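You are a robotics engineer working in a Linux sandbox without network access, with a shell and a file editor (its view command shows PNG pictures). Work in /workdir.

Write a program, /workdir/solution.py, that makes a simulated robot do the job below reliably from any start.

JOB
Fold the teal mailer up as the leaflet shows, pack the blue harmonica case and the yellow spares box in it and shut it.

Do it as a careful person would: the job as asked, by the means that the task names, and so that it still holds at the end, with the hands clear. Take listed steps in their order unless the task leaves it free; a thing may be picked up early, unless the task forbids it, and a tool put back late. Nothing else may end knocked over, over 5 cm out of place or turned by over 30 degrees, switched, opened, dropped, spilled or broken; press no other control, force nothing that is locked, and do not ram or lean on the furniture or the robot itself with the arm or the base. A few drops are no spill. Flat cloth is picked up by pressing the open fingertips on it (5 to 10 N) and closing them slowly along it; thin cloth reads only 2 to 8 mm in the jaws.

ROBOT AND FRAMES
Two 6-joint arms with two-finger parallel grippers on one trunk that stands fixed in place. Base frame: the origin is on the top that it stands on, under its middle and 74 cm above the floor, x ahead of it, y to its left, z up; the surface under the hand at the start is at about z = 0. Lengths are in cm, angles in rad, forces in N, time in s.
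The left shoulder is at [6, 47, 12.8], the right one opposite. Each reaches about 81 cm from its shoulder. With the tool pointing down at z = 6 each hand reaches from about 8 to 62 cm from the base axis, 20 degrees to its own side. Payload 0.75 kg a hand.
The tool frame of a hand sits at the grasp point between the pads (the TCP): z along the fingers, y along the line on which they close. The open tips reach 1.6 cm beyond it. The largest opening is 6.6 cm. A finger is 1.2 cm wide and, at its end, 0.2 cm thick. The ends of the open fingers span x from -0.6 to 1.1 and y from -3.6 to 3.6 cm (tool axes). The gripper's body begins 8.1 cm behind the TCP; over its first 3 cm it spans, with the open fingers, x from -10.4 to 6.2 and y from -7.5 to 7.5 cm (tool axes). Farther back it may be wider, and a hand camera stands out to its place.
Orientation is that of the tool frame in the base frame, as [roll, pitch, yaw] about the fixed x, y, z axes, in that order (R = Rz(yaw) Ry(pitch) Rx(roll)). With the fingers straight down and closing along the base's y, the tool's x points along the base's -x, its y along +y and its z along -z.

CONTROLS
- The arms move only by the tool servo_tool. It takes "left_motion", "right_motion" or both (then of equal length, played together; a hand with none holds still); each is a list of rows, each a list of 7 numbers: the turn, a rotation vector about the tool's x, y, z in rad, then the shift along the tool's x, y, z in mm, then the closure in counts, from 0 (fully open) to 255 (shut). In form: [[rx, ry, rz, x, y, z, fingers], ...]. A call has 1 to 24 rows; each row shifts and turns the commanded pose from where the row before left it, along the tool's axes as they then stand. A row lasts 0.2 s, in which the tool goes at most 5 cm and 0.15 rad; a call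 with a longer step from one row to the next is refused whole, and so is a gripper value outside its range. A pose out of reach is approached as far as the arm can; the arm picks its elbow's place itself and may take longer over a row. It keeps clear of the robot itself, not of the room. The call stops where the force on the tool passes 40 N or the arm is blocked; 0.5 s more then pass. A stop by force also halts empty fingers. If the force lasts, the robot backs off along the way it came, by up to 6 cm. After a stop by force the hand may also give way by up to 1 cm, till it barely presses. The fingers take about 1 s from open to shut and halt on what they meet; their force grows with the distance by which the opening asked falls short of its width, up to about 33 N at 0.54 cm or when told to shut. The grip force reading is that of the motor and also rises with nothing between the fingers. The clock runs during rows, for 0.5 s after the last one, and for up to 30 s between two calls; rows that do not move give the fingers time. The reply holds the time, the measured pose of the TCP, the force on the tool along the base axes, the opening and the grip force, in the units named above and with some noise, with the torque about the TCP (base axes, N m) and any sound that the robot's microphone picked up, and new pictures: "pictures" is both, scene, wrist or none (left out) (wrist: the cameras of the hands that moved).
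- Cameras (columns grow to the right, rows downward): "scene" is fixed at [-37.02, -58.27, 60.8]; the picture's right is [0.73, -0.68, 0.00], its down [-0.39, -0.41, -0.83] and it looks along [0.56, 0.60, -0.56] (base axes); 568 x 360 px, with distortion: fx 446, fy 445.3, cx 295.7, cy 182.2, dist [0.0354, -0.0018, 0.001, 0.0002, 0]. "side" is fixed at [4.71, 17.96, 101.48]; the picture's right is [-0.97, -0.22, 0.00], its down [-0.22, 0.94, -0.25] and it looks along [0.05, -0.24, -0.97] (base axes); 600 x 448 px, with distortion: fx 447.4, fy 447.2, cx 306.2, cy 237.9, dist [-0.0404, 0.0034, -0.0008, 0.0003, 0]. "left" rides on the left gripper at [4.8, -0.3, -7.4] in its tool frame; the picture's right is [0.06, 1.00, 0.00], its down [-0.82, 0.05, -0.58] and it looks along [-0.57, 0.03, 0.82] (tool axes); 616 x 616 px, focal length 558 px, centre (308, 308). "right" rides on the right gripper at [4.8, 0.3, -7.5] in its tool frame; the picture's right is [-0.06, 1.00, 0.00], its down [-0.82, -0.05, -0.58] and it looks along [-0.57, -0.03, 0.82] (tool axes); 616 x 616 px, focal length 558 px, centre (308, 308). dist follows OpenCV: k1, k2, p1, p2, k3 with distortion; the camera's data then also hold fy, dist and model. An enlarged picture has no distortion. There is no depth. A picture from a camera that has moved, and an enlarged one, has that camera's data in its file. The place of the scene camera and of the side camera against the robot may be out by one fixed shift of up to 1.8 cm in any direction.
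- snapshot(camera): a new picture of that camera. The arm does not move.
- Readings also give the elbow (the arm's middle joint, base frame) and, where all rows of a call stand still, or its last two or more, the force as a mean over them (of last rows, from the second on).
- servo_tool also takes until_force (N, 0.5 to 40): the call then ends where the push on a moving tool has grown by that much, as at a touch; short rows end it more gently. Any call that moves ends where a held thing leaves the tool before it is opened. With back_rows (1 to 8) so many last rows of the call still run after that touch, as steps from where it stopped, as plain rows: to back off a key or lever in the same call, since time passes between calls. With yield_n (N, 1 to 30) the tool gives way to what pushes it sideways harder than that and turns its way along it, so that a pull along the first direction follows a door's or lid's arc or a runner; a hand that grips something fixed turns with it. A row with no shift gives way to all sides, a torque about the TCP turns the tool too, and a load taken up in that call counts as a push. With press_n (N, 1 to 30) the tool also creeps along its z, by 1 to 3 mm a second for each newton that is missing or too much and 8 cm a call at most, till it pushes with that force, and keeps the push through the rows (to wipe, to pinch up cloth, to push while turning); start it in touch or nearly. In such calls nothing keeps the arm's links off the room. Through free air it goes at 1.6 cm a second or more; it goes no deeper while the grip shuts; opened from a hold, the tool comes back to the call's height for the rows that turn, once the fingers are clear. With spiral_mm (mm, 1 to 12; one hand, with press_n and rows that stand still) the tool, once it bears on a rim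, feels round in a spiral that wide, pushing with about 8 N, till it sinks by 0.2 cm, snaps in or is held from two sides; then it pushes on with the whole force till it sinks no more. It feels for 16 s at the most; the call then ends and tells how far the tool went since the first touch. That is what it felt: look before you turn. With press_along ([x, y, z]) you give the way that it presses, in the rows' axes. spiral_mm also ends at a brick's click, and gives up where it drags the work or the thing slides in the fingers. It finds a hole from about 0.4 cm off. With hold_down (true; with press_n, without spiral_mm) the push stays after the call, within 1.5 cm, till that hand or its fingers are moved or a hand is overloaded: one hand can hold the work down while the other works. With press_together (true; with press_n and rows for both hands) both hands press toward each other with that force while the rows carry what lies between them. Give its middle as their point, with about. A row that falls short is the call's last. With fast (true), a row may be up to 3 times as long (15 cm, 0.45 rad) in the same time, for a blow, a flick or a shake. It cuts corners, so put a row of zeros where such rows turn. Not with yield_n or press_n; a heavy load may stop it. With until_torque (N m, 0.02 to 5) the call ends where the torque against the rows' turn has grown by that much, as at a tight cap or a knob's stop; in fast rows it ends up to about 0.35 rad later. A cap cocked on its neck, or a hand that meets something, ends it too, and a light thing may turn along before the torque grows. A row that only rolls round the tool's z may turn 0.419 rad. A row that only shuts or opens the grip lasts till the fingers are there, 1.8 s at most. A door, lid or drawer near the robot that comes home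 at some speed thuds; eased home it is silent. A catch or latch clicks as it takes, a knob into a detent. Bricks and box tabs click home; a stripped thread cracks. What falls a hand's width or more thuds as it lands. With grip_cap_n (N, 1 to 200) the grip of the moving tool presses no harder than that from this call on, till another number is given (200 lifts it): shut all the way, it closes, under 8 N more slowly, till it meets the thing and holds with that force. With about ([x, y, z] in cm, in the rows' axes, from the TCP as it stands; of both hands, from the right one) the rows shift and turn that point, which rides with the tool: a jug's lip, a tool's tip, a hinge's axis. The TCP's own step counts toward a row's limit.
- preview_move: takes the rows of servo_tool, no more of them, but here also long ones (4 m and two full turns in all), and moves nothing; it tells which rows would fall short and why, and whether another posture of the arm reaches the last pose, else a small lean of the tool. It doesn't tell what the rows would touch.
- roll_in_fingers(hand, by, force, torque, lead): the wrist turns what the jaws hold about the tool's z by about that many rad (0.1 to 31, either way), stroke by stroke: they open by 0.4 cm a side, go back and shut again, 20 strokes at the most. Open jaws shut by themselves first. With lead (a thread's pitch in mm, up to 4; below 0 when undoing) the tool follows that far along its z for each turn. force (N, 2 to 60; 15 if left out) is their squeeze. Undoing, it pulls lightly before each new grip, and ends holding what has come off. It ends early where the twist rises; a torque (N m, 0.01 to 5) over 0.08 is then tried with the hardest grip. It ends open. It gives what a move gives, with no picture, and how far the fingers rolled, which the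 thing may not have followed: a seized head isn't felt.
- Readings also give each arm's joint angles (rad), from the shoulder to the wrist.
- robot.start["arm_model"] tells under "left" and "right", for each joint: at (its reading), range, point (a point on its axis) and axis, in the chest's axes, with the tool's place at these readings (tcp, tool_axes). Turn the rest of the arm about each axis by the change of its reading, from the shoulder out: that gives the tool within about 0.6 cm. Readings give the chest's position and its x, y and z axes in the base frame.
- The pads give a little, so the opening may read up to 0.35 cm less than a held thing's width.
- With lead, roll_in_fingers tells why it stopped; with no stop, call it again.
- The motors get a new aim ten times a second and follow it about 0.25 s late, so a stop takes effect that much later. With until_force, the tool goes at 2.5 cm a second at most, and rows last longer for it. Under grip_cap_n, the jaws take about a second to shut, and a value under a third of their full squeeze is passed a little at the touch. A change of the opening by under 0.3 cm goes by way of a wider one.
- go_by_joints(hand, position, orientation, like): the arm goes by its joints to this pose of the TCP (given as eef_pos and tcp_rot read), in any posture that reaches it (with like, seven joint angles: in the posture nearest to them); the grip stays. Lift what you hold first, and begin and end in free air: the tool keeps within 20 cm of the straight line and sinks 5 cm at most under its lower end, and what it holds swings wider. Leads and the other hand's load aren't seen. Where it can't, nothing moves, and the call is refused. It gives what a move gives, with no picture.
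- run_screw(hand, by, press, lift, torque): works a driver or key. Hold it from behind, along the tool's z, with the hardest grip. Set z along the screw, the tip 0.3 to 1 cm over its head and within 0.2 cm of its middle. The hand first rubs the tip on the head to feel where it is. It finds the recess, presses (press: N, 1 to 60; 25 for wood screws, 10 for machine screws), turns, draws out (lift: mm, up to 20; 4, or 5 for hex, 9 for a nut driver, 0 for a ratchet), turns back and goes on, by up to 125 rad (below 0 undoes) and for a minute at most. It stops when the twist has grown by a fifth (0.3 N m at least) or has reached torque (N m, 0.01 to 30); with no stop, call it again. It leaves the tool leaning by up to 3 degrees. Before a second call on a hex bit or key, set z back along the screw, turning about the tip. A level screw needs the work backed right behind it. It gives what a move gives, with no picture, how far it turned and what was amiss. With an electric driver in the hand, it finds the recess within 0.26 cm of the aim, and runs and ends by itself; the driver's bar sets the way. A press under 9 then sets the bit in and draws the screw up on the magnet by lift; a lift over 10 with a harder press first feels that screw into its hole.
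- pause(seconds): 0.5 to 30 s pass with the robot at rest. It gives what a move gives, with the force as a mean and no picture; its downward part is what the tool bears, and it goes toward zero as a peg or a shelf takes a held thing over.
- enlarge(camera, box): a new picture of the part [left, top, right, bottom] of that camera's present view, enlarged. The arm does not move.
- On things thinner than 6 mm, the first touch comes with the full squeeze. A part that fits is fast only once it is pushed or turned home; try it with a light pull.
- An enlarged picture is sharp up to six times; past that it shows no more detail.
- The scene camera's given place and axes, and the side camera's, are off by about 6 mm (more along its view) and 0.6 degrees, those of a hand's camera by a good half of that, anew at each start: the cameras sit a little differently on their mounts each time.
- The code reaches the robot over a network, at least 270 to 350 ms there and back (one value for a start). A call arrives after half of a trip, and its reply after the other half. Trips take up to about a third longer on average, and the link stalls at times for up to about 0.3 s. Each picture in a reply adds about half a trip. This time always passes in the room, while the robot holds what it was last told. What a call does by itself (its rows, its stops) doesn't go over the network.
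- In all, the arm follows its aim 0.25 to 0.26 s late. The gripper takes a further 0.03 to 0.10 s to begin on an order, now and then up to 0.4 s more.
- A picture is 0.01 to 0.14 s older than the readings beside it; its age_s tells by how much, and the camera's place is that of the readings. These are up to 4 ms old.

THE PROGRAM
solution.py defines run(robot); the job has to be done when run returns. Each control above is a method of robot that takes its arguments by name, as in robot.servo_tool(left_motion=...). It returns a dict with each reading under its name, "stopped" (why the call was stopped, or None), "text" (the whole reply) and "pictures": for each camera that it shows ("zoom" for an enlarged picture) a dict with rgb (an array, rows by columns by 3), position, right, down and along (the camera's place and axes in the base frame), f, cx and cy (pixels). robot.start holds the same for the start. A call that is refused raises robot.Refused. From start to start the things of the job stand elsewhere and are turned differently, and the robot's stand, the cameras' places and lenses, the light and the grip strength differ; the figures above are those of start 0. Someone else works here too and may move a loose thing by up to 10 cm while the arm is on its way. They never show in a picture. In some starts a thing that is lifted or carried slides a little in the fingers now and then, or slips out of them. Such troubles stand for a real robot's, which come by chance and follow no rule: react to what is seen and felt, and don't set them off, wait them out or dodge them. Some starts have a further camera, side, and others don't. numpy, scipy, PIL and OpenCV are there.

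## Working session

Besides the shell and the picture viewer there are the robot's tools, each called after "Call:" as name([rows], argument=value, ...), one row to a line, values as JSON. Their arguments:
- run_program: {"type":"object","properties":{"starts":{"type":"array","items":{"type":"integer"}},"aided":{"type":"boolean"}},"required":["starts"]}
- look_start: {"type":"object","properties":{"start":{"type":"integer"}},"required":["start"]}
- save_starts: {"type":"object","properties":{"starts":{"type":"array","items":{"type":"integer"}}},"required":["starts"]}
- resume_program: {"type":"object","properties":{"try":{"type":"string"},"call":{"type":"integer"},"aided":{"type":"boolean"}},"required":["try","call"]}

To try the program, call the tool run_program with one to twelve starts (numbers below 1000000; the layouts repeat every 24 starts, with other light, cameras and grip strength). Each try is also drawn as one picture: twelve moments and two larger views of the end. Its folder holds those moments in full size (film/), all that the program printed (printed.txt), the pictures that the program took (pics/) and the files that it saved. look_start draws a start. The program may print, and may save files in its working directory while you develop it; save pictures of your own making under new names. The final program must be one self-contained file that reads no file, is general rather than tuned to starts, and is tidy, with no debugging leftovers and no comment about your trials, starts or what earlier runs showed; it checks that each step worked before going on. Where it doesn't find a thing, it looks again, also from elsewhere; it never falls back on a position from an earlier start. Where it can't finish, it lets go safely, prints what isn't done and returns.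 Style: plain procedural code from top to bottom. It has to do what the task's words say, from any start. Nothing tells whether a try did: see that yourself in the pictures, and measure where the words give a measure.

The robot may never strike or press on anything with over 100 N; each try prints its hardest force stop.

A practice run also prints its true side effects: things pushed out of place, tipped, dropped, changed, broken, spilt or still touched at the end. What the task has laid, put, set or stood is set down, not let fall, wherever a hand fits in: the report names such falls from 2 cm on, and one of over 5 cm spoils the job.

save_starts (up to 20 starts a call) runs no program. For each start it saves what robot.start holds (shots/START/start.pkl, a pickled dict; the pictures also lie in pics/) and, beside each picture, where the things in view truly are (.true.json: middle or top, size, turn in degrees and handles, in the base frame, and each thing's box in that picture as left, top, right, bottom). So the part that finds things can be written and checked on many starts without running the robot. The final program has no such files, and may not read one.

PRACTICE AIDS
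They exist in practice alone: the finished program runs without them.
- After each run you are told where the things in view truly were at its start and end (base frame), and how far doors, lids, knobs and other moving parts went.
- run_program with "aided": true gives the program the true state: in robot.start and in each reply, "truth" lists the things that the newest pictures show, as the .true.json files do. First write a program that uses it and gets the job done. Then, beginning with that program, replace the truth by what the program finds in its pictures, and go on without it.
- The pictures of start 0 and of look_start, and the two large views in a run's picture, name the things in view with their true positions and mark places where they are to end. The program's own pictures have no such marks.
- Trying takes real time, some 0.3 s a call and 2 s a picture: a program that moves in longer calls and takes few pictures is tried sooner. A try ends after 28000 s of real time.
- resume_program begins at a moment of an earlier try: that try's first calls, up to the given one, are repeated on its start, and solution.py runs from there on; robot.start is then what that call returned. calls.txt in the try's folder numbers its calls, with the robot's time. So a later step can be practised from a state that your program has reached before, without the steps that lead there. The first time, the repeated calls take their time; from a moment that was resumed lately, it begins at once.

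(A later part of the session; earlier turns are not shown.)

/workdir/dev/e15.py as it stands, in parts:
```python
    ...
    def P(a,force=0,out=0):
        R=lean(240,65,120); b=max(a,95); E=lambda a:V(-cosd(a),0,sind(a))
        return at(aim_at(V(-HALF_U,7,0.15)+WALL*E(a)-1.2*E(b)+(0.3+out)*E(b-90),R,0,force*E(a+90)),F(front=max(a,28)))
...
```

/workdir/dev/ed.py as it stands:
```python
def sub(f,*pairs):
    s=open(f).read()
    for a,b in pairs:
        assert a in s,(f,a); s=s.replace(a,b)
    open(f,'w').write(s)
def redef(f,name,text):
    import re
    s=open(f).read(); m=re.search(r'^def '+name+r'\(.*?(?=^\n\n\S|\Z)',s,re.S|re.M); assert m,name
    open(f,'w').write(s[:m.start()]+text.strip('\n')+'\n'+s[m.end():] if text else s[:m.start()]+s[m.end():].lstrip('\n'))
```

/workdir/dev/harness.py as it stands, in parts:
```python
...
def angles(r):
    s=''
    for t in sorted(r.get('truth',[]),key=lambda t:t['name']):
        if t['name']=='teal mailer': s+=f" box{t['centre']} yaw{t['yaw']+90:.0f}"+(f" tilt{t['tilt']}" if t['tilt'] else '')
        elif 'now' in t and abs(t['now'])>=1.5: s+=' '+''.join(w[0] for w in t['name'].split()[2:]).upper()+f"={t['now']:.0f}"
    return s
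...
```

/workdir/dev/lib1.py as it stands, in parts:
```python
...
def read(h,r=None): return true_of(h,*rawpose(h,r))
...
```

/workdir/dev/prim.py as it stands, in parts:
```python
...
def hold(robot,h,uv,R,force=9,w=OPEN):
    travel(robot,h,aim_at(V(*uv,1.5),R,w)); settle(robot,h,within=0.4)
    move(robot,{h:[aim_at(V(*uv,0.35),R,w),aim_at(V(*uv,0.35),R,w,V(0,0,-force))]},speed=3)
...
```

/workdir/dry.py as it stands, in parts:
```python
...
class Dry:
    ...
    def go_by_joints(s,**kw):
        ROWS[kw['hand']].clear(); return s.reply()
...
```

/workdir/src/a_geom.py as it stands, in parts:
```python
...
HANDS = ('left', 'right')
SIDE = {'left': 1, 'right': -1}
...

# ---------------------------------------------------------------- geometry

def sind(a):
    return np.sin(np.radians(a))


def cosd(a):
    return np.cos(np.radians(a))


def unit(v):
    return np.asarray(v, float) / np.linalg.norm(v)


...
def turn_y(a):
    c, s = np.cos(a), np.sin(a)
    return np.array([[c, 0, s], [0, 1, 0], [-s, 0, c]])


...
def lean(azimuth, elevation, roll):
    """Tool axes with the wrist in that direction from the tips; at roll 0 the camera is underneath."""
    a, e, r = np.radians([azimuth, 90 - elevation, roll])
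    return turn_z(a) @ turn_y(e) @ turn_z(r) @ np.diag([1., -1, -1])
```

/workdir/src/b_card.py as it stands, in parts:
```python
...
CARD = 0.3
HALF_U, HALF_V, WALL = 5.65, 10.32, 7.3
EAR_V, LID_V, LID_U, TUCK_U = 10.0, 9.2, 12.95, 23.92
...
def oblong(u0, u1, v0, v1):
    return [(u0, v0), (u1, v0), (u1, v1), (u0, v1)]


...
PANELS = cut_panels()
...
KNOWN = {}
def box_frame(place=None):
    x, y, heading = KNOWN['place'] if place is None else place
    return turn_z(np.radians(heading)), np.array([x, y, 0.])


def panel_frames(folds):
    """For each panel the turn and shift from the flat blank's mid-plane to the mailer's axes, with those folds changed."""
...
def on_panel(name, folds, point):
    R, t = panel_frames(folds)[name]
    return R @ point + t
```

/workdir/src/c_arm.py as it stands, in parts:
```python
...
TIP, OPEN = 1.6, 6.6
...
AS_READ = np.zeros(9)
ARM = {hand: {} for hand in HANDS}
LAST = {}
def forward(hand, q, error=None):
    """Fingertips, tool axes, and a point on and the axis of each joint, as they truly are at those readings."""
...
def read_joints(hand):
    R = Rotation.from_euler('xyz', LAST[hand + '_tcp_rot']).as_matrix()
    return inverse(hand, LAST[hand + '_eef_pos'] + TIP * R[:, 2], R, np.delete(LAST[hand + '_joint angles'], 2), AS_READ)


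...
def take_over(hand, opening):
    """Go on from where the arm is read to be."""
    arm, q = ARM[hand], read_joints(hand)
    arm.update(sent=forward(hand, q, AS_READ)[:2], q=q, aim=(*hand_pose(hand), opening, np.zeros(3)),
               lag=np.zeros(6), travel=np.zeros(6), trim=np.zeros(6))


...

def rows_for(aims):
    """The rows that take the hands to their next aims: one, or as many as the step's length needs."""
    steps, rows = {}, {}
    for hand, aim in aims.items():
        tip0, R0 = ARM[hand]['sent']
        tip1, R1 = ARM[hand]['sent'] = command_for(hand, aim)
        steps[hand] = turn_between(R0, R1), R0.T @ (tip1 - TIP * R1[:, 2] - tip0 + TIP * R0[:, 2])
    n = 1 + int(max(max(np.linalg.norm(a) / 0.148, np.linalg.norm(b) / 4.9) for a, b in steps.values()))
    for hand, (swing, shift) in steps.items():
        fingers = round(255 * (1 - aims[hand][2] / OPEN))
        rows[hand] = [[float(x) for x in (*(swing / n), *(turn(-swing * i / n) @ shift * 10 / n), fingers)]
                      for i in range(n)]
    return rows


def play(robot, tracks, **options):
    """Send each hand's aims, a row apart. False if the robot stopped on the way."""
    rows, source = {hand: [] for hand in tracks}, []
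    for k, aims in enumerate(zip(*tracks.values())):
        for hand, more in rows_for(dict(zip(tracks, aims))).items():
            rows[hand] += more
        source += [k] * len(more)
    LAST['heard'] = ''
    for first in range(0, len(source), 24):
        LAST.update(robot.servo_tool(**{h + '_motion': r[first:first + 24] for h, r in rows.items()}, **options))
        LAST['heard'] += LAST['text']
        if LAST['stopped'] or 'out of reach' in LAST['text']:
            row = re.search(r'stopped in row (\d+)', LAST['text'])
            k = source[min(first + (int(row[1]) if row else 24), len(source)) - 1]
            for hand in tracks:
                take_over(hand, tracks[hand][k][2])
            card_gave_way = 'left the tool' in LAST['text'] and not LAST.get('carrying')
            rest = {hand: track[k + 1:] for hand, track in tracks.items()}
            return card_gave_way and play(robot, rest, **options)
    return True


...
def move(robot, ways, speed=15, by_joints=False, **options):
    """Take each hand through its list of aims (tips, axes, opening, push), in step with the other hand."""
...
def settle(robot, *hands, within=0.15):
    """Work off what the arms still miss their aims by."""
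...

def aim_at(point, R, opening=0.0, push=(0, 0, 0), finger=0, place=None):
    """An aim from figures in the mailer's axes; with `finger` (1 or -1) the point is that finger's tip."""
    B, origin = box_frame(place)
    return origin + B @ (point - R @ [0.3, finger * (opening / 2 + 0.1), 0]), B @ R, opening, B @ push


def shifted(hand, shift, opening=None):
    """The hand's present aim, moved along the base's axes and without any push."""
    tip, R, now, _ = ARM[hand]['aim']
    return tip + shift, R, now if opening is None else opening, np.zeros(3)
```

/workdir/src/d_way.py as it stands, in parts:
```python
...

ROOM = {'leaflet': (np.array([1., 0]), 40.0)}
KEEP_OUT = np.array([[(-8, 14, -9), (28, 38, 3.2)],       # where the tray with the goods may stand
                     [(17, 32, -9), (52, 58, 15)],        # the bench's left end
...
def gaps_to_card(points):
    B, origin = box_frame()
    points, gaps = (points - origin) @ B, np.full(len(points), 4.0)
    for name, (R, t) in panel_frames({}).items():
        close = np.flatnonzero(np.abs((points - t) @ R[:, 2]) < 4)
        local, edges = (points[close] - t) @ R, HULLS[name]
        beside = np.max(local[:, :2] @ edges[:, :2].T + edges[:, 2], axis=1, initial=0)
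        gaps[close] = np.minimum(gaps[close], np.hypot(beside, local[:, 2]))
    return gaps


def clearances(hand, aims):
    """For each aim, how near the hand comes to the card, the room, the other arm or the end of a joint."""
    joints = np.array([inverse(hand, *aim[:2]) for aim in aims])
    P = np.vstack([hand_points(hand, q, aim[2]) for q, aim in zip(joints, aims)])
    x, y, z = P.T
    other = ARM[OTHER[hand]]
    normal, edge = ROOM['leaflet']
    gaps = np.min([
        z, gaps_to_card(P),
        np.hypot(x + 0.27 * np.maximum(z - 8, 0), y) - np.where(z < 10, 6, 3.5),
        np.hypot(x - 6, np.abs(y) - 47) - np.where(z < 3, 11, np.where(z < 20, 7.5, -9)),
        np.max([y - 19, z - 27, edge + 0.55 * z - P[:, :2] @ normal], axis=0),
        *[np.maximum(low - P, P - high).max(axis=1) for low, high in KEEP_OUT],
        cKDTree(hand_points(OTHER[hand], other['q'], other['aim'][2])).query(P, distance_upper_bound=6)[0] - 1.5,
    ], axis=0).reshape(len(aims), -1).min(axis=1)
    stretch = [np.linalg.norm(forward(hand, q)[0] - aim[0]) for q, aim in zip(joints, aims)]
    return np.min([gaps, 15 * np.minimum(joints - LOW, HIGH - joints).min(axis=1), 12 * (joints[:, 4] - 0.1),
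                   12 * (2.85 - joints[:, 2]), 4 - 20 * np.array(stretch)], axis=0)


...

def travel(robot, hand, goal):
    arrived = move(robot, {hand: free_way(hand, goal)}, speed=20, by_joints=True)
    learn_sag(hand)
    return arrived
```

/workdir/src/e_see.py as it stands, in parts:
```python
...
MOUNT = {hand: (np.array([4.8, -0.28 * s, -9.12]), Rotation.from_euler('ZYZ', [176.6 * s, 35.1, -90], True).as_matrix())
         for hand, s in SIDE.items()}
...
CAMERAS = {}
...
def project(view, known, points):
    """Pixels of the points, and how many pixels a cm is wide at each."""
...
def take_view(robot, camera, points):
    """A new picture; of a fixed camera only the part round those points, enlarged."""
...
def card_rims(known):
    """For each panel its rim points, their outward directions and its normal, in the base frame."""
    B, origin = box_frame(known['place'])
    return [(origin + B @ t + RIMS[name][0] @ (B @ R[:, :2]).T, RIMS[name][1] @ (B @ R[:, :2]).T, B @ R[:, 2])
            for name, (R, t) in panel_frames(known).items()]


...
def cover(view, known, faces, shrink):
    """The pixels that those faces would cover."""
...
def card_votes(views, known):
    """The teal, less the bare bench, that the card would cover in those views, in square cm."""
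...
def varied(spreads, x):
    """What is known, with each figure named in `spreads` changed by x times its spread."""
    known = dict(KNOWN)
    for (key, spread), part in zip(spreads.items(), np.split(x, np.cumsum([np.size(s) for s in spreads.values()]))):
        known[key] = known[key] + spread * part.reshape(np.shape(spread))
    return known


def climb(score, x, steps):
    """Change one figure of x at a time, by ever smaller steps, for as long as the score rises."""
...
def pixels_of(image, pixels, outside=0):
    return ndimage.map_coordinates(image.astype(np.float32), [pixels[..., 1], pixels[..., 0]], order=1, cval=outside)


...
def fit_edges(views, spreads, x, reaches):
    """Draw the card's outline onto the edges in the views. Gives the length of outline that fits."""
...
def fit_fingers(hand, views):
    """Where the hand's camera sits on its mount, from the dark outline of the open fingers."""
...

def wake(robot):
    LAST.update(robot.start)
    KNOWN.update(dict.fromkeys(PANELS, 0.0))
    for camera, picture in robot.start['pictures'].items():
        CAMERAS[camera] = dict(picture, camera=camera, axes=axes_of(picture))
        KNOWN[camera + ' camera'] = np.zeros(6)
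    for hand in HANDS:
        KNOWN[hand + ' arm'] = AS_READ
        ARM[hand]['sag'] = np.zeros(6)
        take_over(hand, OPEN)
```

```bash
cd /workdir && df -h . | tail -1 && python3 - <<'E'
exec(open('dev/ed.py').read())
f='src/c_arm.py'
sub('src/a_geom.py',("""

# ---------------------------------------------------------------- geometry
""","""

class Failed(Exception):
    pass


def need(condition, trouble):
    if not condition:
        raise Failed(trouble)


# ---------------------------------------------------------------- geometry

def vec(*figures):
    return np.array(figures, float)

"""))
sub(f,("trim=np.zeros(6))\n","trim=np.zeros(6), adrift=True)\n"),
('''def rows_for(aims):''','''def anchor(robot, hand):
    """Rows are steps from the robot's own commanded pose, which a stop leaves unknown: give it a known one."""
    arm, q = ARM[hand], read_joints(hand)
    tip, R = forward(hand, q + arm['sag'], AS_READ)[:2]
    try:
        LAST.update(robot.go_by_joints(hand=hand, position=(tip - TIP * R[:, 2]).tolist(), like=np.insert(q, 2, 0).tolist(),
                                       orientation=Rotation.from_matrix(R).as_euler('xyz').tolist()))
        arm.update(sent=(tip, R), adrift=bool(LAST['stopped']))
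    except robot.Refused:
        pass


def rows_for(aims):'''),
("""    for k, aims in enumerate(zip(*tracks.values())):
""","""    for hand in tracks:
        if ARM[hand]['adrift']:
            anchor(robot, hand)
    for k, aims in enumerate(zip(*tracks.values())):
"""),
("def shifted(hand, shift, opening=None):","""def carried(hand, place):
    \"\"\"The aim that takes the mailer, as the hand now has hold of it, to that place.\"\"\"
    tip, R, opening, push = ARM[hand]['aim']
    (B0, origin0), (B1, origin1) = box_frame(), box_frame(place)
    return origin1 + B1 @ B0.T @ (tip - origin0), B1 @ B0.T @ R, opening, push


def drawn_back(aim, length):
    return aim[0] - length * aim[1][:, 2], aim[1], aim[2], np.zeros(3)


def width(hand):
    return LAST[hand + '_width']


def shifted(hand, shift=(0, 0, 0), opening=None):"""),(", finger=0, place=None):",", finger=0):"),("    B, origin = box_frame(place)\n    return origin","    B, origin = box_frame()\n    return origin"))
sub('src/d_way.py',("ROOM = {'leaflet': (np.array([1., 0]), 40.0)}\n",""),("    normal, edge = ROOM['leaflet']\n",""),("edge + 0.55 * z - P[:, :2] @ normal","40 + 0.55 * z - x"),
("def travel(robot, hand, goal):\n","""def travel(robot, hand, goal):
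    if np.any(ARM[hand]['aim'][3]):
        move(robot, {hand: [shifted(hand), shifted(hand, (0, 0, 1.2))]}, speed=4)
"""))
sub('src/e_see.py',("def wake(robot):",'''def all_views(robot, points):
    return [take_view(robot, camera, points) for camera in CAMERAS]


def card_points():
    return np.vstack([points for points, _, _ in card_rims(KNOWN)])


def fit_card(views, folds):
    spreads = {'place': vec(2, 2, 5), **dict.fromkeys(folds, 12.)}
    x = climb(lambda x: card_votes(views, varied(spreads, x)) - 2 * x @ x, np.zeros(3 + len(folds)), (2, 1, 0.5, 0.25))[0]
    others = [name for name in PANELS if KNOWN[name] and name not in folds]
    fitting, seen = fit_edges(views, {**spreads, **dict.fromkeys(others, 1.5)}, np.r_[x, np.zeros(len(others))],
                              (1.2, 0.8, 0.5, 0.4, 0.4))
    return fitting > max(20, 0.6 * seen)


def look(robot, *folds):
    """Find the mailer's place anew, and the angles of the creases named."""
    LAST['views'] = all_views(robot, card_points())
    return fit_card(LAST['views'], folds)


def approach(robot, goals, *folds):
    """Bring hands to their goals at the loose mailer, and again if it has been moved meanwhile."""
    for _ in range(4):
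        for hand, goal in goals().items():
            travel(robot, hand, goal)
        before = KNOWN['place']
        look(robot, *folds)
        if np.all(np.abs(KNOWN['place'] - before) < (1, 1, 5)):
            return move(robot, {hand: [goal] for hand, goal in goals().items()})
    raise Failed('the mailer does not stay where it is')


def wake(robot):'''))
E
cat > src/f_start.py <<'E'


# ---------------------------------------------------------------- finding the blank

# Views from which each arm's errors show best: spot on the blank, lean of the tool, distance of the camera.
SURVEY = {'right': [((7, -13), (-180, 40, -90), 32), ((13, -10), (-75, 90, 30), 32), ((7, 13), (-135, 70, 30), 26),
                    ((7, -13), (0, 50, 150), 20), ((7, 13), (-30, 50, 150), 32), ((22, 0), (-105, 30, 180), 32)],
          'left': [((13, 10), (90, 30, -150), 32), ((7, -13), (75, 40, 120), 32), ((7, 13), (45, 40, 90), 32),
                   ((7, 13), (75, 70, -60), 26), ((7, 13), (135, 50, -90), 32), ((7, 13), (90, 70, 30), 32)]}
BENCH = np.array([(x, y, 0.) for x in range(-8, 40) for y in range(-46, 46)])


def aim_camera(hand, point, R, distance):
    place, axes = MOUNT[hand]
    return point - R @ (place + distance * axes[:, 2]), R, OPEN, np.zeros(3)


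def park(robot, hand):
    s = SIDE[hand]
    travel(robot, hand, (vec(27, 28 * s - 9, 19), lean(90 * s, 80, 0), OPEN, np.zeros(3)))


def search_blank(views):
    """Try the flat blank, turned every way, on the teal that the views show on the bench."""
    teal = sum(pixels_of(view['teal'], np.nan_to_num(project(view, KNOWN, BENCH)[0], nan=-9)) for view in views) > 0.5
    if teal.sum() < 200:
        return False
    KNOWN['place'] = np.median(BENCH[teal], axis=0)
    spreads = {'place': vec(4, 4, 12)}
    tries = [climb(lambda x: card_votes(views, varied(spreads, x)), vec(-1.5 * cosd(a), -1.5 * sind(a), a / 12),
                   (1, 0.5, 0.25)) for a in range(-180, 180, 30)]
    x, area = max(tries, key=lambda found: found[1])
    KNOWN.update(varied(spreads, x))
    return area > 400


def calibrate(views):
    """Fit the arms' and the cameras' errors together with the flat blank's place."""
    for hand in HANDS:
        fit_fingers(hand, [view for view in views if view['camera'] == hand])
    spreads = {'place': vec(3, 3, 3), **{hand + ' arm': np.repeat((0.025, 0.25), (6, 3)) for hand in HANDS}}
    close = [view for view in views if view['camera'] in HANDS]
    x = climb(lambda x: card_votes(close, varied(spreads, x)) - 5 * x @ x, np.zeros(21), (1, 0.5, 0.25))[0]
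    spreads.update({camera + ' camera': np.repeat((0.1, 0.006) if camera in HANDS else (1.3, 0.01), 3) for camera in CAMERAS})
    fitting, seen = fit_edges(views, spreads, np.r_[x, np.zeros(6 * len(CAMERAS))], (4, 3, 2, 2, 1.5, 1, 0.7, 0.5, 0.4, 0.4))
    return fitting > max(400, 0.85 * seen)


def find_mailer(robot):
    fixed = [camera for camera in CAMERAS if camera not in HANDS]
    for attempt in range(3):
        for hand in HANDS:
            park(robot, hand)
        if not search_blank([take_view(robot, camera, BENCH) for camera in (CAMERAS if attempt else fixed)]):
            continue
        views = []
        for hand, survey in SURVEY.items():
            B, origin = box_frame()
            for spot, leaning, distance in survey:
                aim = aim_camera(hand, origin + B @ vec(*spot, 0), lean(*leaning), distance)
                if clearances(hand, [aim])[0] > 2:
                    travel(robot, hand, aim)
                    views.append(take_view(robot, hand, None))
            park(robot, hand)
        if calibrate(views + all_views(robot, card_points())):
            return
    raise Failed('the flat mailer is not to be seen clearly')
E
cat > src/g_hold.py <<'E'


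# ---------------------------------------------------------------- holding the card and lifting its flaps

END = {'back': 1, 'front': -1}


def pin(robot, hand, spot, R, opening):
    """Press the card onto the bench at that spot."""
    travel(robot, hand, aim_at((*spot, 1.5), R, opening))
    settle(robot, hand, within=0.4)
    move(robot, {hand: [aim_at((*spot, 0.35), R, opening, (0, 0, -force)) for force in (0, 11)]}, speed=3)


def slide(robot, hand, place, *folds):
    move(robot, {hand: [carried(hand, place)]}, speed=6)
    KNOWN['place'] = vec(*place)
    look(robot, *folds)


def flap_aim(flap, angle, beyond, elevation, opening, up=0.0, force=0):
    """The outer fingertip that far beyond the free edge of a flap (crease point, direction, length, tool's roll)."""
    crease, azimuth, length, roll = flap
    R = lean(azimuth, elevation, roll)
    way = vec(cosd(azimuth) * cosd(angle), sind(azimuth) * cosd(angle), sind(angle))
    return aim_at(vec(*crease, 0.05 + up) + (length + beyond) * way, R, opening, (0, 0, -force), -np.sign(R[2, 1]))


def shut(aim):
    return aim[0], aim[1], 0.0, aim[3]


def pry(robot, hand, flap):
    """Press one fingertip against the edge of a flat flap and swing it up, so that it stays a little raised."""
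    travel(robot, hand, flap_aim(flap, 0, 0.7, 80, OPEN, 3))
    move(robot, {hand: [flap_aim(flap, 0, 0.7, 80, OPEN, 1)]})
    settle(robot, hand, within=0.25)
    move(robot, {hand: [flap_aim(flap, 0, 0.7, 80, OPEN, 0, 3), flap_aim(flap, 0, -0.1, 80, OPEN, 0, 2)]}, speed=3)
    move(robot, {hand: [shut(flap_aim(flap, 0, -0.3, 80, 5, 0, 2))] * 2}, speed=1, grip_cap_n=6)
    if width(hand) < 3.8:
        move(robot, {hand: [flap_aim(flap, 0, 1, 80, OPEN, 0.5)] * 3}, speed=3, grip_cap_n=200)
        return
    move(robot, {hand: [shut(flap_aim(flap, a, a / 150 - 0.35, 80, 5)) for a in (3, 12, 24, 36, 48, 50, 50, 50)]})
    move(robot, {hand: [flap_aim(flap, 50, 0.7, 80, OPEN)] * 2}, speed=5, grip_cap_n=200)


def pick_up_flap(robot, hand, flap, pinch):
    """Pry the flap, slip a finger under it, raise it and pinch it."""
    for _ in range(4):
        pry(robot, hand, flap)
        move(robot, {hand: [flap_aim(flap, 0, 1.1, 48, OPEN, up) for up in (3, 0.45)]}, by_joints=True)
        settle(robot, hand, within=0.25)
        under = [flap_aim(flap, a, -1.1, 48, OPEN, 0.45 * (a == 0)) for a in (0, 20, 35, 48)]
        if move(robot, {hand: under + [flap_aim(flap, 48, -2.4, 50, 3.5)]}, speed=4):
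            move(robot, {hand: pinch()}, speed=3)
            if width(hand) > 0.1:
                return
        look(robot)
    raise Failed('a flap does not come up from the bench')


# ---------------------------------------------------------------- front and back walls

def square_up(robot):
    """Drag the blank to where both hands reach it, clear of the robot's feet."""
    R, place = lean(-90, 80, 0), (9, -16.5, 0)
    approach(robot, lambda: {'right': aim_at((7.5, 0, 3), R, OPEN)})
    pin(robot, 'right', (7.5, 0), R, OPEN)
    for _ in range(4):
        slide(robot, 'right', place)
        if np.all(np.abs(KNOWN['place'] - place) < (1, 1, 4)):
            return
    need(np.all(np.abs(KNOWN['place'] - place) < (3, 3, 12)), 'the blank does not slide')


def ear_grip(wall, ear, slant=40, opening=0.0, finger=0):
    """The left hand on the left back ear, with the back wall and the ear at those angles."""
    R, t = panel_frames({'back': wall, 'left back ear': ear})['left back ear']
    return aim_at(t + R @ (9, 12.8, -0.25 * abs(finger)), R @ lean(90 - slant, 0, 90), opening, finger=finger)


def raise_back_wall(robot):
    """Lift the wall by its ear, carry the blank forward by it, and bend the wall far over so that it stays up."""
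    pin(robot, 'right', (9.5, -5), lean(-90, 80, 0), OPEN)
    travel(robot, 'left', aim_at((9, 17, 8), lean(90, 65, 90), OPEN))
    look(robot)
    under = -np.sign(lean(90, 45, 90)[2, 1])
    pick_up_flap(robot, 'left', ((9, EAR_V), 90, 5.2, 90), lambda: [ear_grip(0, 55, 0, 3.5, under)]
                 + [ear_grip(0, 55, 40, w, under) for w in (3.5, 2.5, 1.5, 0.6)] + [ear_grip(0, 55)] * 3)
    travel(robot, 'right', aim_at((12, -19, 7), lean(-60, 60, 0), OPEN))
    move(robot, {'left': [ear_grip(a, 55 - a / 6.5) for a in range(5, 66, 5)]}, speed=4)

    KNOWN['place'] = led_to = vec(27.3, -18, 6)
    move(robot, {'left': [ear_grip(65, ear) for ear in range(45, -1, -5)], 'right': [shifted('right', (0, -2, 6))]}, speed=8)
    swung = lambda a, opening=0: ear_grip(a, np.interp(a, (65, 90, 110, 130, 150), (0, -15, -32, -45, -50)), 40, opening)
    move(robot, {'left': [swung(a) for a in range(68, 161, 4)]}, speed=5)
    KNOWN.update({'back': 143, 'left back ear': -40, 'place': led_to + (-2.8, 0.6, -11)})
    look(robot, 'back', 'left back ear')
    need(width('left') > 0.1 and KNOWN['back'] > 120, 'the back wall slipped from the fingers')

    behind = lambda a, up: aim_at(on_panel('back', {'back': a}, (HALF_U + 5.8, -4, -0.25)) + (0, 0, up), lean(-60, 65, -30))
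    travel(robot, 'right', behind(KNOWN['back'] - 2, 2))
    move(robot, {'right': [behind(157, 0)]}, speed=3)
    robot.pause(seconds=3)
    move(robot, {'right': [behind(143, 3)]}, speed=6)
    pin(robot, 'right', (1, -17.3), lean(-55, 52, 0), 0)

    lies_at = KNOWN['place']
    KNOWN['place'] = led_to + 0.36 * (lies_at - led_to)
    move(robot, {'left': [swung(a) for a in range(152, 127, -4)]}, speed=5, grip_cap_n=10)
    move(robot, {'left': [swung(a) for a in range(124, 107, -4)]}, speed=5, grip_cap_n=4)
    easing = [swung(a, w) for a, w in ((106, 0.6), (102, 1), (98, 1.5), (94, 2), (90, 3), (90, 4))]
    move(robot, {'left': easing + [drawn_back(easing[-1], 5)]}, speed=5, grip_cap_n=200)
    KNOWN.update({'back': 86, 'left back ear': -10, 'place': lies_at})
    look(robot, 'back', 'left back ear')
    need(KNOWN['back'] > 70, 'the back wall does not stay up')


def front_push(angle, force=0, gap=0.0):
    """The right hand's shut tips on the outside of the front wall, just below its edge."""
    way, steep = lambda a: vec(-cosd(a), 0, sind(a)), max(angle, 95)
    point = (-HALF_U, 7, CARD / 2) + WALL * way(angle) - 1.2 * way(steep) + (0.3 + gap) * way(steep - 90)
    return aim_at(point, lean(240, 65, 120), 0, force * way(angle + 90))


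def raise_front_wall(robot):
    low = lambda u, v, z, force=0: aim_at((u, v, z), lean(88, 40, 0), OPEN, (0, 0, -force))
    move(robot, {'left': [low(4.5, 13, 3.5), low(3.3, 9.8, 0.9)]}, speed=6)
    settle(robot, 'left', within=0.3)
    move(robot, {'left': [low(2.5, 9.8, 0.7), low(2.5, 9.8, 0.35), low(2.5, 9.8, 0.35, 11)]}, speed=3)
    look(robot)
    for _ in range(4):
        pry(robot, 'right', ((-HALF_U, 7.5), 180, WALL, 90))
        KNOWN['front'] = 20
        look(robot, 'front')
        if KNOWN['front'] > 13:
            break
    need(KNOWN['front'] > 13, 'the front wall does not come up from the bench')
    pin(robot, 'left', (0, 16.6), lean(90, 48, 0), OPEN)
    for _ in range(3):
        start = int(KNOWN['front'])
        travel(robot, 'right', front_push(start + 7, gap=2))
        move(robot, {'right': [front_push(start - 11, gap=0.7)]}, speed=6)
        settle(robot, 'right', within=0.3)
        if move(robot, {'right': [front_push(a) for a in range(start - 3, 150, 5)] + [front_push(150, 12)]}, speed=6):
            robot.pause(seconds=6)
            move(robot, {'right': [front_push(a) for a in range(150, 84, -10)] + [front_push(80, gap=1.5)]}, speed=8)
            KNOWN['front'] = 87
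        look(robot, 'front')
        if KNOWN['front'] > 74:
            return
    raise Failed('the front wall does not stay up')


# ---------------------------------------------------------------- ears and side walls

# The tool's lean while it sweeps an ear in, at the ear's angles -30, 5, 40, 75, 110 and 150.
SWEEP = {'left back': [(70, 45, -40), (90, 40, -15), (95, 45, 0), (95, 50, 20), (120, 50, 10), (140, 50, -10)],
         'left front': [(135, 65, 30), (130, 55, 35), (145, 50, 10), (130, 50, 35), (120, 50, 45), (120, 60, 55)],
         'right back': [(-100, 45, 40), (-90, 35, 10), (-85, 35, 10), (-100, 35, 0), (-110, 35, -15), (-120, 35, -15)],
         'right front': [(-85, 45, 15), (-85, 40, 5), (-90, 40, -15), (-90, 40, -10), (-95, 35, -20), (-85, 32, -30)]}


def ear_push(hand, wall, angle):
    ear = f'{hand} {wall} ear'
    R = lean(*[np.interp(angle, (-30, 5, 40, 75, 110, 150), column) for column in zip(*SWEEP[f'{hand} {wall}'])])
    height = np.interp(angle, (35, 95), (2, 3.5))
    return aim_at(on_panel(ear, {ear: angle}, (END[wall] * (HALF_U + height), SIDE[hand] * (EAR_V + 3.9), -0.5)), R)


def fold_ear(robot, hand, wall):
    ear = f'{hand} {wall} ear'
    for _ in range(3):
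        start = int(KNOWN[ear]) - 30
        travel(robot, hand, ear_push(hand, wall, start - (20 if ear == 'right front ear' else 0)))
        move(robot, {hand: [ear_push(hand, wall, a) for a in (*range(start, 150, 10), 150)]}, speed=6)
        robot.pause(seconds=3)
        move(robot, {hand: [ear_push(hand, wall, a) for a in range(140, 59, -20)]}, speed=8)
        KNOWN[ear] = 82
        look(robot, ear, wall)
        if KNOWN[ear] > 62:
            return
    raise Failed(f'the {ear} does not stay in')


def side_grip(hand, outer, bend, opening=0.0):
    """The hand on the inner wall's end; while it is open, its lower finger lies against the card."""
    s, folds = SIDE[hand], {hand + ' outer': outer, hand + ' top': bend / 2, hand + ' inner': bend / 2}
    R, loose = lean(90 * s, outer + bend, 90 * s), opening > 0
    return aim_at(on_panel(hand + ' inner', folds, (-3, 23.1 * s, -0.25 * loose)), R, opening, finger=-np.sign(R[2, 1]) * loose)


def lift_side(robot, hand):
    """Bend the flat side up far enough for a finger to get behind it."""
    s = SIDE[hand]
    pick_up_flap(robot, hand, ((-3, 18.3 * s), 90 * s, 7.35, 90 * s),
                 lambda: [side_grip(hand, 0, 50, w) for w in (3.5, 2.5, 1.5, 0.6, 0, 0, 0)])
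    move(robot, {hand: [side_grip(hand, a, 50 - a / 2) for a in (*range(5, 70, 5), *[70] * 10)]}, speed=6)
    tip, R, _, push = side_grip(hand, 45, 22)
    lowering = [side_grip(hand, 60, 18), side_grip(hand, 50, 20)] + [(tip, R, w, push) for w in (0, 2.5, 2.5, 2.5)]
    move(robot, {hand: lowering + [drawn_back(lowering[-1], 4)]}, speed=6)
    KNOWN.update({hand + ' outer': 38, hand + ' top': 20})
    look(robot, hand + ' outer', hand + ' top')
    need(KNOWN[hand + ' outer'] > 20, f'the {hand} side does not stay raised')


def nudge_back_wall(robot):
    """Set the back wall upright, so that its ear lies low enough for the side to roll over it."""
    behind = lambda a: aim_at(on_panel('back', {'back': a}, (HALF_U + 11.5, 10.5, -0.45)), lean(60, 40, -50))
    for target in (92, 100, 110):
        travel(robot, 'left', behind(min(58, KNOWN['back'] - 15)))
        move(robot, {'left': [behind(75), behind(target)]}, speed=4)
        move(robot, {'left': [behind(70)]}, speed=6)
        KNOWN['back'] = 86
        look(robot, 'back')
        if KNOWN['back'] > 82:
            return


def roll_push(hand, outer, bend, gap=0.25):
    """One fingertip on the inner wall's back as it rolls over; the other finger ends outside the outer wall."""
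    s, top = SIDE[hand], min(0.6 * bend, 80)
    folds = {hand + ' outer': outer, hand + ' top': top, hand + ' inner': bend - top}
    point = on_panel(hand + ' inner', folds, (-1.3, s * np.interp(bend, (30, 100, 170), (22.9, 23.5, 24.3)), -gap))
    R = lean(90 * s, np.interp(outer + bend, (185, 235), (62, 90)), -90 * s)
    return aim_at(point, R, OPEN if bend < 90 else min(OPEN, 10.6 - s * point[1]), finger=-np.sign(s * R[1, 1]))


def wall_foot(hand, z=1.3, opening=0.0, elevation=90):
    s = SIDE[hand]
    return aim_at((-1.3, 10.05 * s, z), lean(90 * s, elevation, -90 * s), opening)


def roll_side(robot, hand):
    """Raise the outer wall, roll the inner one over the ears and squeeze till its tabs are home. Keeps hold."""
    travel(robot, hand, roll_push(hand, KNOWN[hand + ' outer'] - 8, 20, 1))
    move(robot, {hand: [roll_push(hand, a, 20) for a in range(40, 91, 10)]
                 + [roll_push(hand, 90, a) for a in range(30, 101, 10)]}, speed=5)
    move(robot, {hand: [roll_push(hand, 90, a) for a in range(110, 151, 10)]}, speed=3)
    move(robot, {hand: [roll_push(hand, 90, a) for a in range(155, 176, 5)] + [wall_foot(hand)] * 3}, speed=2)
    KNOWN.update({f'{hand} {name}': 90 for name in ('outer', 'top', 'inner', 'back ear', 'front ear')})
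    for _ in range(4):
        move(robot, {hand: [wall_foot(hand, 0.9, 0, 97), wall_foot(hand, 0.9)]}, speed=2)
        move(robot, {hand: [wall_foot(hand, 0.9, 5)] * 4})
        move(robot, {hand: [wall_foot(hand)] * 4})
        if 0.7 < width(hand) < 0.9:
            return
    raise Failed(f'the tabs of the {hand} wall do not go home')


def build_left_wall(robot):
    front = lambda z, opening, out=0: aim_at((-HALF_U - out, -5.5, z), lean(-90, 70, 180), opening)
    travel(robot, 'right', front(9.5, 3.5, 0.6))
    move(robot, {'right': [front(5, 3.5, 0.4), front(4.8, 3.5)]}, speed=6)
    settle(robot, 'right', within=0.2)
    move(robot, {'right': [front(4.8, w) for w in (2.5, 1.5, 0.6, 0, 0)] + [front(4.6, 0)]})
    need(width('right') > 0.1, 'the front wall is not in the fingers')
    KNOWN['front'] = 90
    travel(robot, 'left', aim_at((2, 22, 8), lean(75, 55, 0), OPEN))
    slide(robot, 'right', (23, -16, 0), 'back')
    fold_ear(robot, 'left', 'back')
    fold_ear(robot, 'left', 'front')
    lift_side(robot, 'left')
    nudge_back_wall(robot)
    roll_side(robot, 'left')
    move(robot, {'right': [shifted('right', opening=3.5)] * 4 + [shifted('right', (0, -2, 7), 3.5)]})


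def build_right_wall(robot):
    look(robot, 'back', 'front')
    slide(robot, 'left', (26, -3, 6))
    fold_ear(robot, 'right', 'back')
    fold_ear(robot, 'right', 'front')
    lift_side(robot, 'right')
    slide(robot, 'left', (26, -3, -10))
    roll_side(robot, 'right')
    move(robot, {'left': [wall_foot('left', z, 4) for z in (1.3, 1.3, 1.3, 10)]})
    travel(robot, 'left', aim_at((-6, 18, 12), lean(90, 80, 0), OPEN))
    slide(robot, 'right', (24.5, -3, 0), 'back', 'front')
    move(robot, {'right': [shifted('right', opening=4)] * 3 + [shifted('right', (-0.7, 0, 8.5), 4)]})
E
cat > src/h_pack.py <<'E'


# ---------------------------------------------------------------- packing

# Size, and where it goes in the mailer: u, and how far the tool tips forward there to stay clear of the lid.
GOODS = {'yellow spares box': (vec(16.8, 3.8, 1.8), 3.0, 20), 'blue harmonica case': (vec(17, 4, 2.8), -1.3, 0)}
CUBE = np.array([np.roll([(a, b, c) for a, b in oblong(-0.5, 0.5, -0.5, 0.5)], axis, 1)
                 for axis in range(3) for c in (-0.5, 0.5)]) + (0, 0, 0.5)


def colour_of(name, view):
    r, g, b = cv2.GaussianBlur(view['rgb'].astype(np.float32), (0, 0), 1).transpose(2, 0, 1)
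    if name.startswith('yellow'):
        return (g - b > 0.42 * (g + b + 15)) & (r > g) & (r < 1.7 * g)
    return (b - r > 0.12 * (b + r + 15)) & (b > 1.15 * g)


def goods_faces(name, place):
    B, origin = box_frame(place)
    return list(origin + (0, 0, 0.35) + CUBE * GOODS[name][0] @ B.T)


def fit_goods(name, views, guesses):
    """The place (x, y, heading) at which the thing covers most of its colour, and how much that is, in square cm."""
    middle, rims, votes = vec(*guesses[0][:2], 1.5), card_rims(KNOWN), []
    for view in views:
        hiding = [p for p, _, normal in rims if (normal @ (view['position'] - p[0])) * (normal @ (middle - p[0])) < 0]
        against = (0.2 + 0.8 * (view['teal'] | view['bare'])) * (1 - cover(view, KNOWN, hiding, 1))
        pixel = 2 * np.linalg.norm(view['position'] - middle) / view['f']
        weight = pixel ** 2 * (1 if view['camera'] in HANDS else 0.3)
        votes.append(weight * cv2.resize(np.where(colour_of(name, view), 1, -against), None, None, 0.5, 0.5, cv2.INTER_AREA))
    scale = vec(1, 1, 8)
    score = lambda x: sum(np.sum(vote * cover(view, KNOWN, goods_faces(name, x * scale), 2)) for view, vote in zip(views, votes))
    x, area = climb(score, max((guess / scale for guess in guesses), key=score), (2, 1, 0.5, 0.2, 0.1, 0.05))
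    return x * scale, area


def search_goods(robot, name):
    """Look over the whole bench, with the left hand's camera from one side after the other."""
    for spot, azimuth in (((9, 22), 10), ((18, 15), 60), ((20, 0), 90)):
        travel(robot, 'left', aim_camera('left', vec(*spot, 0), lean(azimuth, 105, 0), 33))
        views = all_views(robot, BENCH)
        seen = sum(pixels_of(colour_of(name, view), np.nan_to_num(project(view, KNOWN, BENCH + (0, 0, 2.5))[0], nan=-9))
                   for view in views)
        crowd = ndimage.gaussian_filter(seen.reshape(len(set(BENCH[:, 0])), -1), 3, mode='constant')
        place, area = fit_goods(name, views, [BENCH[crowd.argmax()] + (0, 0, a) for a in range(0, 180, 15)])
        if area > 20:
            return place
    raise Failed(f'the {name} is not to be seen')


def goods_grip(name, place, tilt, up, opening):
    """The left hand across the thing's middle, tipped along the thing's length."""
    B, origin = box_frame(place)
    R, height = B @ lean(0, 90 - tilt, 0), GOODS[name][0][2]
    return origin + (0, 0, 0.4 + max(0.6, height - 1.6) + up) - 0.35 * R[:, 0], R, opening, np.zeros(3)


def pick_goods(robot, name):
    """Gives the tool's tilt on the thing, or None if it is not in the fingers."""
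    place = search_goods(robot, name)
    for _ in range(4):
        choices = [(place + (0, 0, a), tilt) for tilt in (0, -12, 12) for a in (0, 180)]
        place, tilt = max(choices, key=lambda c: min(clearances('left', [goods_grip(name, *c, 5, OPEN)])[0], 2.5))
        travel(robot, 'left', goods_grip(name, place, tilt, 5, OPEN))
        before, (place, area) = place, fit_goods(name, all_views(robot, np.vstack(goods_faces(name, place))), [place])
        if area < 15:
            return None
        if np.all(np.abs(place - before) < (1, 1, 8)):
            break
    move(robot, {'left': [goods_grip(name, place, tilt, up, 6) for up in (3, 0)]}, speed=6)
    settle(robot, 'left', within=0.2)
    move(robot, {'left': [goods_grip(name, place, tilt, 0, 0)] * 4})
    LAST['carrying'] = 1.4 < width('left') < 4.4
    if LAST['carrying'] and move(robot, {'left': [goods_grip(name, place, tilt, 11, 0)]}, speed=12) and width('left') > 1.4:
        return tilt
    return None


def stow_goods(robot, name, tilt):
    (_, breadth, height), u, tip_over = GOODS[name]
    held_at = max(0.6, height - 1.6)
    down = CARD + held_at * cosd(tip_over) + breadth / 2 * sind(tip_over)
    inside = lambda u, z, a, opening=0: aim_at((u, 0, z), turn_y(-np.radians(a)) @ lean(90, 90 - tilt, 0), opening)
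    if not move(robot, {'left': [aim_at((-5, 8, 13), lean(90, 90 - tilt, 0))]}, by_joints=True):
        return False
    look(robot)
    move(robot, {'left': [inside(-2.8, 11, 0)]})
    settle(robot, 'left', within=0.2)
    entry = -2.2 + 0.14 * tip_over, 7, tip_over
    if width('left') < 1.4 or not move(robot, {'left': [inside(*entry), inside(u - 0.4, down + 1.5, tip_over)]}, speed=6):
        return False
    settle(robot, 'left')
    move(robot, {'left': [inside(u, down, tip_over)]}, speed=3)
    settle(robot, 'left', within=0.3)
    move(robot, {'left': [inside(u - 0.01 * tip_over, down, tip_over, breadth + 0.6)] * 4})
    move(robot, {'left': [inside(*entry, breadth + 0.6), inside(-2.8, 10, 0, breadth + 0.6), inside(-2.8, 13, 0, OPEN)]}, speed=8)
    look(robot)
    B, origin = box_frame()
    place, area = fit_goods(name, LAST['views'], [origin + B @ (u, 0, 0) + (0, 0, KNOWN['place'][2] + 90)])
    return area > 10 and np.all(np.abs((place - origin)[:2] @ B[:2, :2]) < (4.5, 1.5))


def pack_goods(robot):
    travel(robot, 'right', aim_at((-3, -22, 14), lean(-90, 85, 0), OPEN))
    for name in GOODS:
        for _ in range(4):
            tilt = pick_goods(robot, name)
            stowed = tilt is not None and stow_goods(robot, name, tilt)
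            LAST['carrying'] = False
            if stowed:
                break
        need(stowed, f'the {name} does not get into the mailer')
E
cat > src/i_lid.py <<'E'


# ---------------------------------------------------------------- the lid

def wall_grip(hand, z, opening):
    s = SIDE[hand]
    return aim_at((-1.4 - 0.36 * z, 10 * s, z), turn_y(np.radians(-20)) @ lean(90 * s, 90, -90 * s), opening)


def hold_side_wall(robot, hand):
    approach(robot, lambda: {hand: wall_grip(hand, 9.5, 3.2)})
    settle(robot, hand, within=0.3)
    move(robot, {hand: [wall_grip(hand, 4, 3.2)]}, speed=8)
    settle(robot, hand, within=0.2)
    move(robot, {hand: [wall_grip(hand, 4, 0)] * 4})
    need(0.5 < width(hand) < 1.3, f'the {hand} wall is not in the fingers')


def release_side_wall(robot, hand):
    opened = shifted(hand, opening=3.2)
    move(robot, {hand: [opened] * 3 + [drawn_back(opened, 6)]})


def tuck_grip(angle, opening=0.0):
    R, t = panel_frames({'tuck': angle})['tuck']
    return aim_at(t + R @ (TUCK_U + 3, 6.8, 0), R @ lean(90, 0, -90), opening)


def wing_grip(hand, angle, opening=0.0):
    s, (R, t) = SIDE[hand], panel_frames({hand + ' wing': angle})[hand + ' wing']
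    slant = np.interp(angle, (50, 105), (34, 42))
    return aim_at(t + R @ (LID_U + 5.9, s * (LID_V + 4.6), 0), R @ lean(s * slant, 0, 90 * s), opening)


def crease(robot, hand, flap, grip):
    """Pinch a flap of the upright lid and bend it past square; it springs back about half the way."""
    for _ in range(3):
        start = int(KNOWN[flap])
        travel(robot, hand, drawn_back(grip(start, 5), 4.5))
        move(robot, {hand: [grip(start, 5)]}, speed=8)
        settle(robot, hand, within=0.3)
        move(robot, {hand: [grip(start)] * 5})
        if width(hand) > 0.1:
            move(robot, {hand: [grip(a) for a in (*range(start, 106, 5), *[106] * 6)]})
            move(robot, {hand: [grip(a) for a in range(100, 57, -6)]})
            KNOWN[flap] = 54
        opened = shifted(hand, opening=2.5)
        move(robot, {hand: [opened] * 3 + [drawn_back(opened, 5)]})
        look(robot, flap, 'lid')
        if KNOWN[flap] > 35:
            return
    raise Failed(f'the {flap} does not take a crease')


def crease_lid_flaps(robot):
    hold_side_wall(robot, 'right')
    slide(robot, 'right', (24.5, -3, 0), 'lid')
    crease(robot, 'left', 'tuck', tuck_grip)
    crease(robot, 'left', 'left wing', lambda *figures: wing_grip('left', *figures))
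    hold_side_wall(robot, 'left')
    release_side_wall(robot, 'right')
    crease(robot, 'right', 'right wing', lambda *figures: wing_grip('right', *figures))
    release_side_wall(robot, 'left')


def straddle(hand, lid, wing, above=0.0):
    """One fingertip on the outside of the wing, the other on the tuck flap, by which it draws the lid down."""
    s, folds = SIDE[hand], {'lid': lid, hand + ' wing': wing, 'tuck': 55 + lid / 2}
    on_wing = on_panel(hand + ' wing', folds, (LID_U + 7.6, s * (LID_V + 3), -0.2))
    span = on_panel('tuck', folds, (TUCK_U + 2.5, 0, -0.2 - above)) - on_wing
    span[1] = -2.3 * s
    y, outward = unit(span), vec(0, s, lid / 130)
    z = -unit(outward - y * (y @ outward))
    flip = -np.sign(np.cross(y, z)[0])
    R = np.column_stack([flip * np.cross(y, z), flip * y, z])
    return aim_at(on_wing, R, min(OPEN, np.linalg.norm(span) - 0.2), finger=-flip)


def lead_wings_in(robot):
    both = lambda way, speed: move(robot, {hand: [straddle(hand, *step) for step in way] for hand in HANDS}, speed=speed)
    approach(robot, lambda: {hand: drawn_back(straddle(hand, KNOWN['lid'], 55, 1.5), 2.5) for hand in HANDS})
    settle(robot, *HANDS, within=0.3)
    start = int(KNOWN['lid'])
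    both([(start, wing, 1.5) for wing in (55, 70, 85, 100)], 3)
    both([(lid, 102 if lid < 44 else 98) for lid in (*range(start, 58, 4), 58)], 3)
    both([(56, 72), (45, 72, 1.5)], 5)
    move(robot, {hand: [drawn_back(straddle(hand, 40, 72, 1.5), 4)] for hand in HANDS}, speed=5)
    KNOWN.update({'lid': 34, 'left wing': 88, 'right wing': 88})
    look(robot, 'lid', 'tuck', 'left wing', 'right wing')
    need(KNOWN['lid'] > 20 and min(KNOWN['left wing'], KNOWN['right wing']) > 72, 'the wings are not inside')


def closing(angle, radius, finger, slope=38, opening=5.0, force=0):
    """The left hand astride the lid's front edge, with its front (-1) or rear (1) finger there round the lid's hinge."""
    y = vec(cosd(slope), 0, sind(slope))
    z = vec(sind(slope) * cosd(22), -sind(22), -cosd(slope) * cosd(22))
    flip = np.sign(np.cross(y, z)[1])
    R = np.column_stack([flip * np.cross(y, z), flip * y, z])
    point = (HALF_U - radius * sind(angle), 0, WALL + CARD / 2 + radius * cosd(angle))
    return aim_at(point, R, opening, (0, 0, -force), flip * finger)


def shut_lid(robot):
    """With the right hand behind the mailer, one left finger leads the tuck flap in and the other presses the lid."""
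    backing = lambda u: aim_at((u, 0, 6), lean(-55, 50, 0))
    approach(robot, lambda: {'right': backing(8.5), 'left': closing(KNOWN['lid'] + 15, 16, -1)}, 'lid')
    settle(robot, *HANDS, within=0.3)
    move(robot, {'right': [backing(6.3)]}, speed=3)
    leading = [(KNOWN['lid'] + 15, 13.8), *[(a, 10) for a in range(60, 81, 5)], (84, 10.1), (88, 10.3)]
    move(robot, {'left': [closing(*step, -1) for step in leading]}, speed=3)
    pressing = [closing(68, 8, 1, 30, 5.3), closing(72, 8.3, 1, 15, 6)] + [closing(a, 8.7, 1, 15, 6) for a in (78, 84, 90)]
    move(robot, {'left': pressing + [closing(90, 8.7, 1, 15, 6, 10)] * 12}, speed=3)
    move(robot, {hand: [drawn_back(ARM[hand]['aim'], 6)] for hand in HANDS}, speed=6)
    KNOWN.update({'lid': 88, 'tuck': 90})
    for hand in HANDS:
        park(robot, hand)
    look(robot, 'lid', 'tuck', 'left wing', 'right wing')
    need(KNOWN['lid'] > 82 and KNOWN['tuck'] > 75, 'the lid does not stay shut')
E
cat > src/z_run.py <<'E'


# ---------------------------------------------------------------- the job

STEPS = [('find the mailer', find_mailer),
         ('square the blank up', square_up),
         ('raise the back wall', raise_back_wall),
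         ('raise the front wall', raise_front_wall),
         ('build the left wall', build_left_wall),
         ('build the right wall', build_right_wall),
         ('pack the goods', pack_goods),
         ("crease the lid's flaps", crease_lid_flaps),
         ('lead the wings in', lead_wings_in),
         ('shut the lid', shut_lid)]


def let_go(robot):
    for hand in HANDS:
        opened = shifted(hand, opening=min(OPEN, width(hand) + 2))
        move(robot, {hand: [opened] * 4 + [drawn_back(opened, 6)]}, speed=6, grip_cap_n=200)
    for hand in HANDS:
        park(robot, hand)


def run(robot):
    wake(robot)
    for done, (_, step) in enumerate(STEPS):
        try:
            step(robot)
        except (Failed, robot.Refused) as trouble:
            print(f'Stopped: {trouble}. Not done:', ', '.join(what for what, _ in STEPS[done:]))
            let_go(robot)
            return
    print('The mailer is folded, packed and shut.')
E
python3 - <<'E'
import json,glob
for f in glob.glob('/workdir/pics/*')[:5]: print(f)
E
ls v | head -30
```

```text
/dev/vda        252G  2.8G   79G   4% /
a.png
b.png
scene0.png
scene1.png
side0.png
side1.png
```

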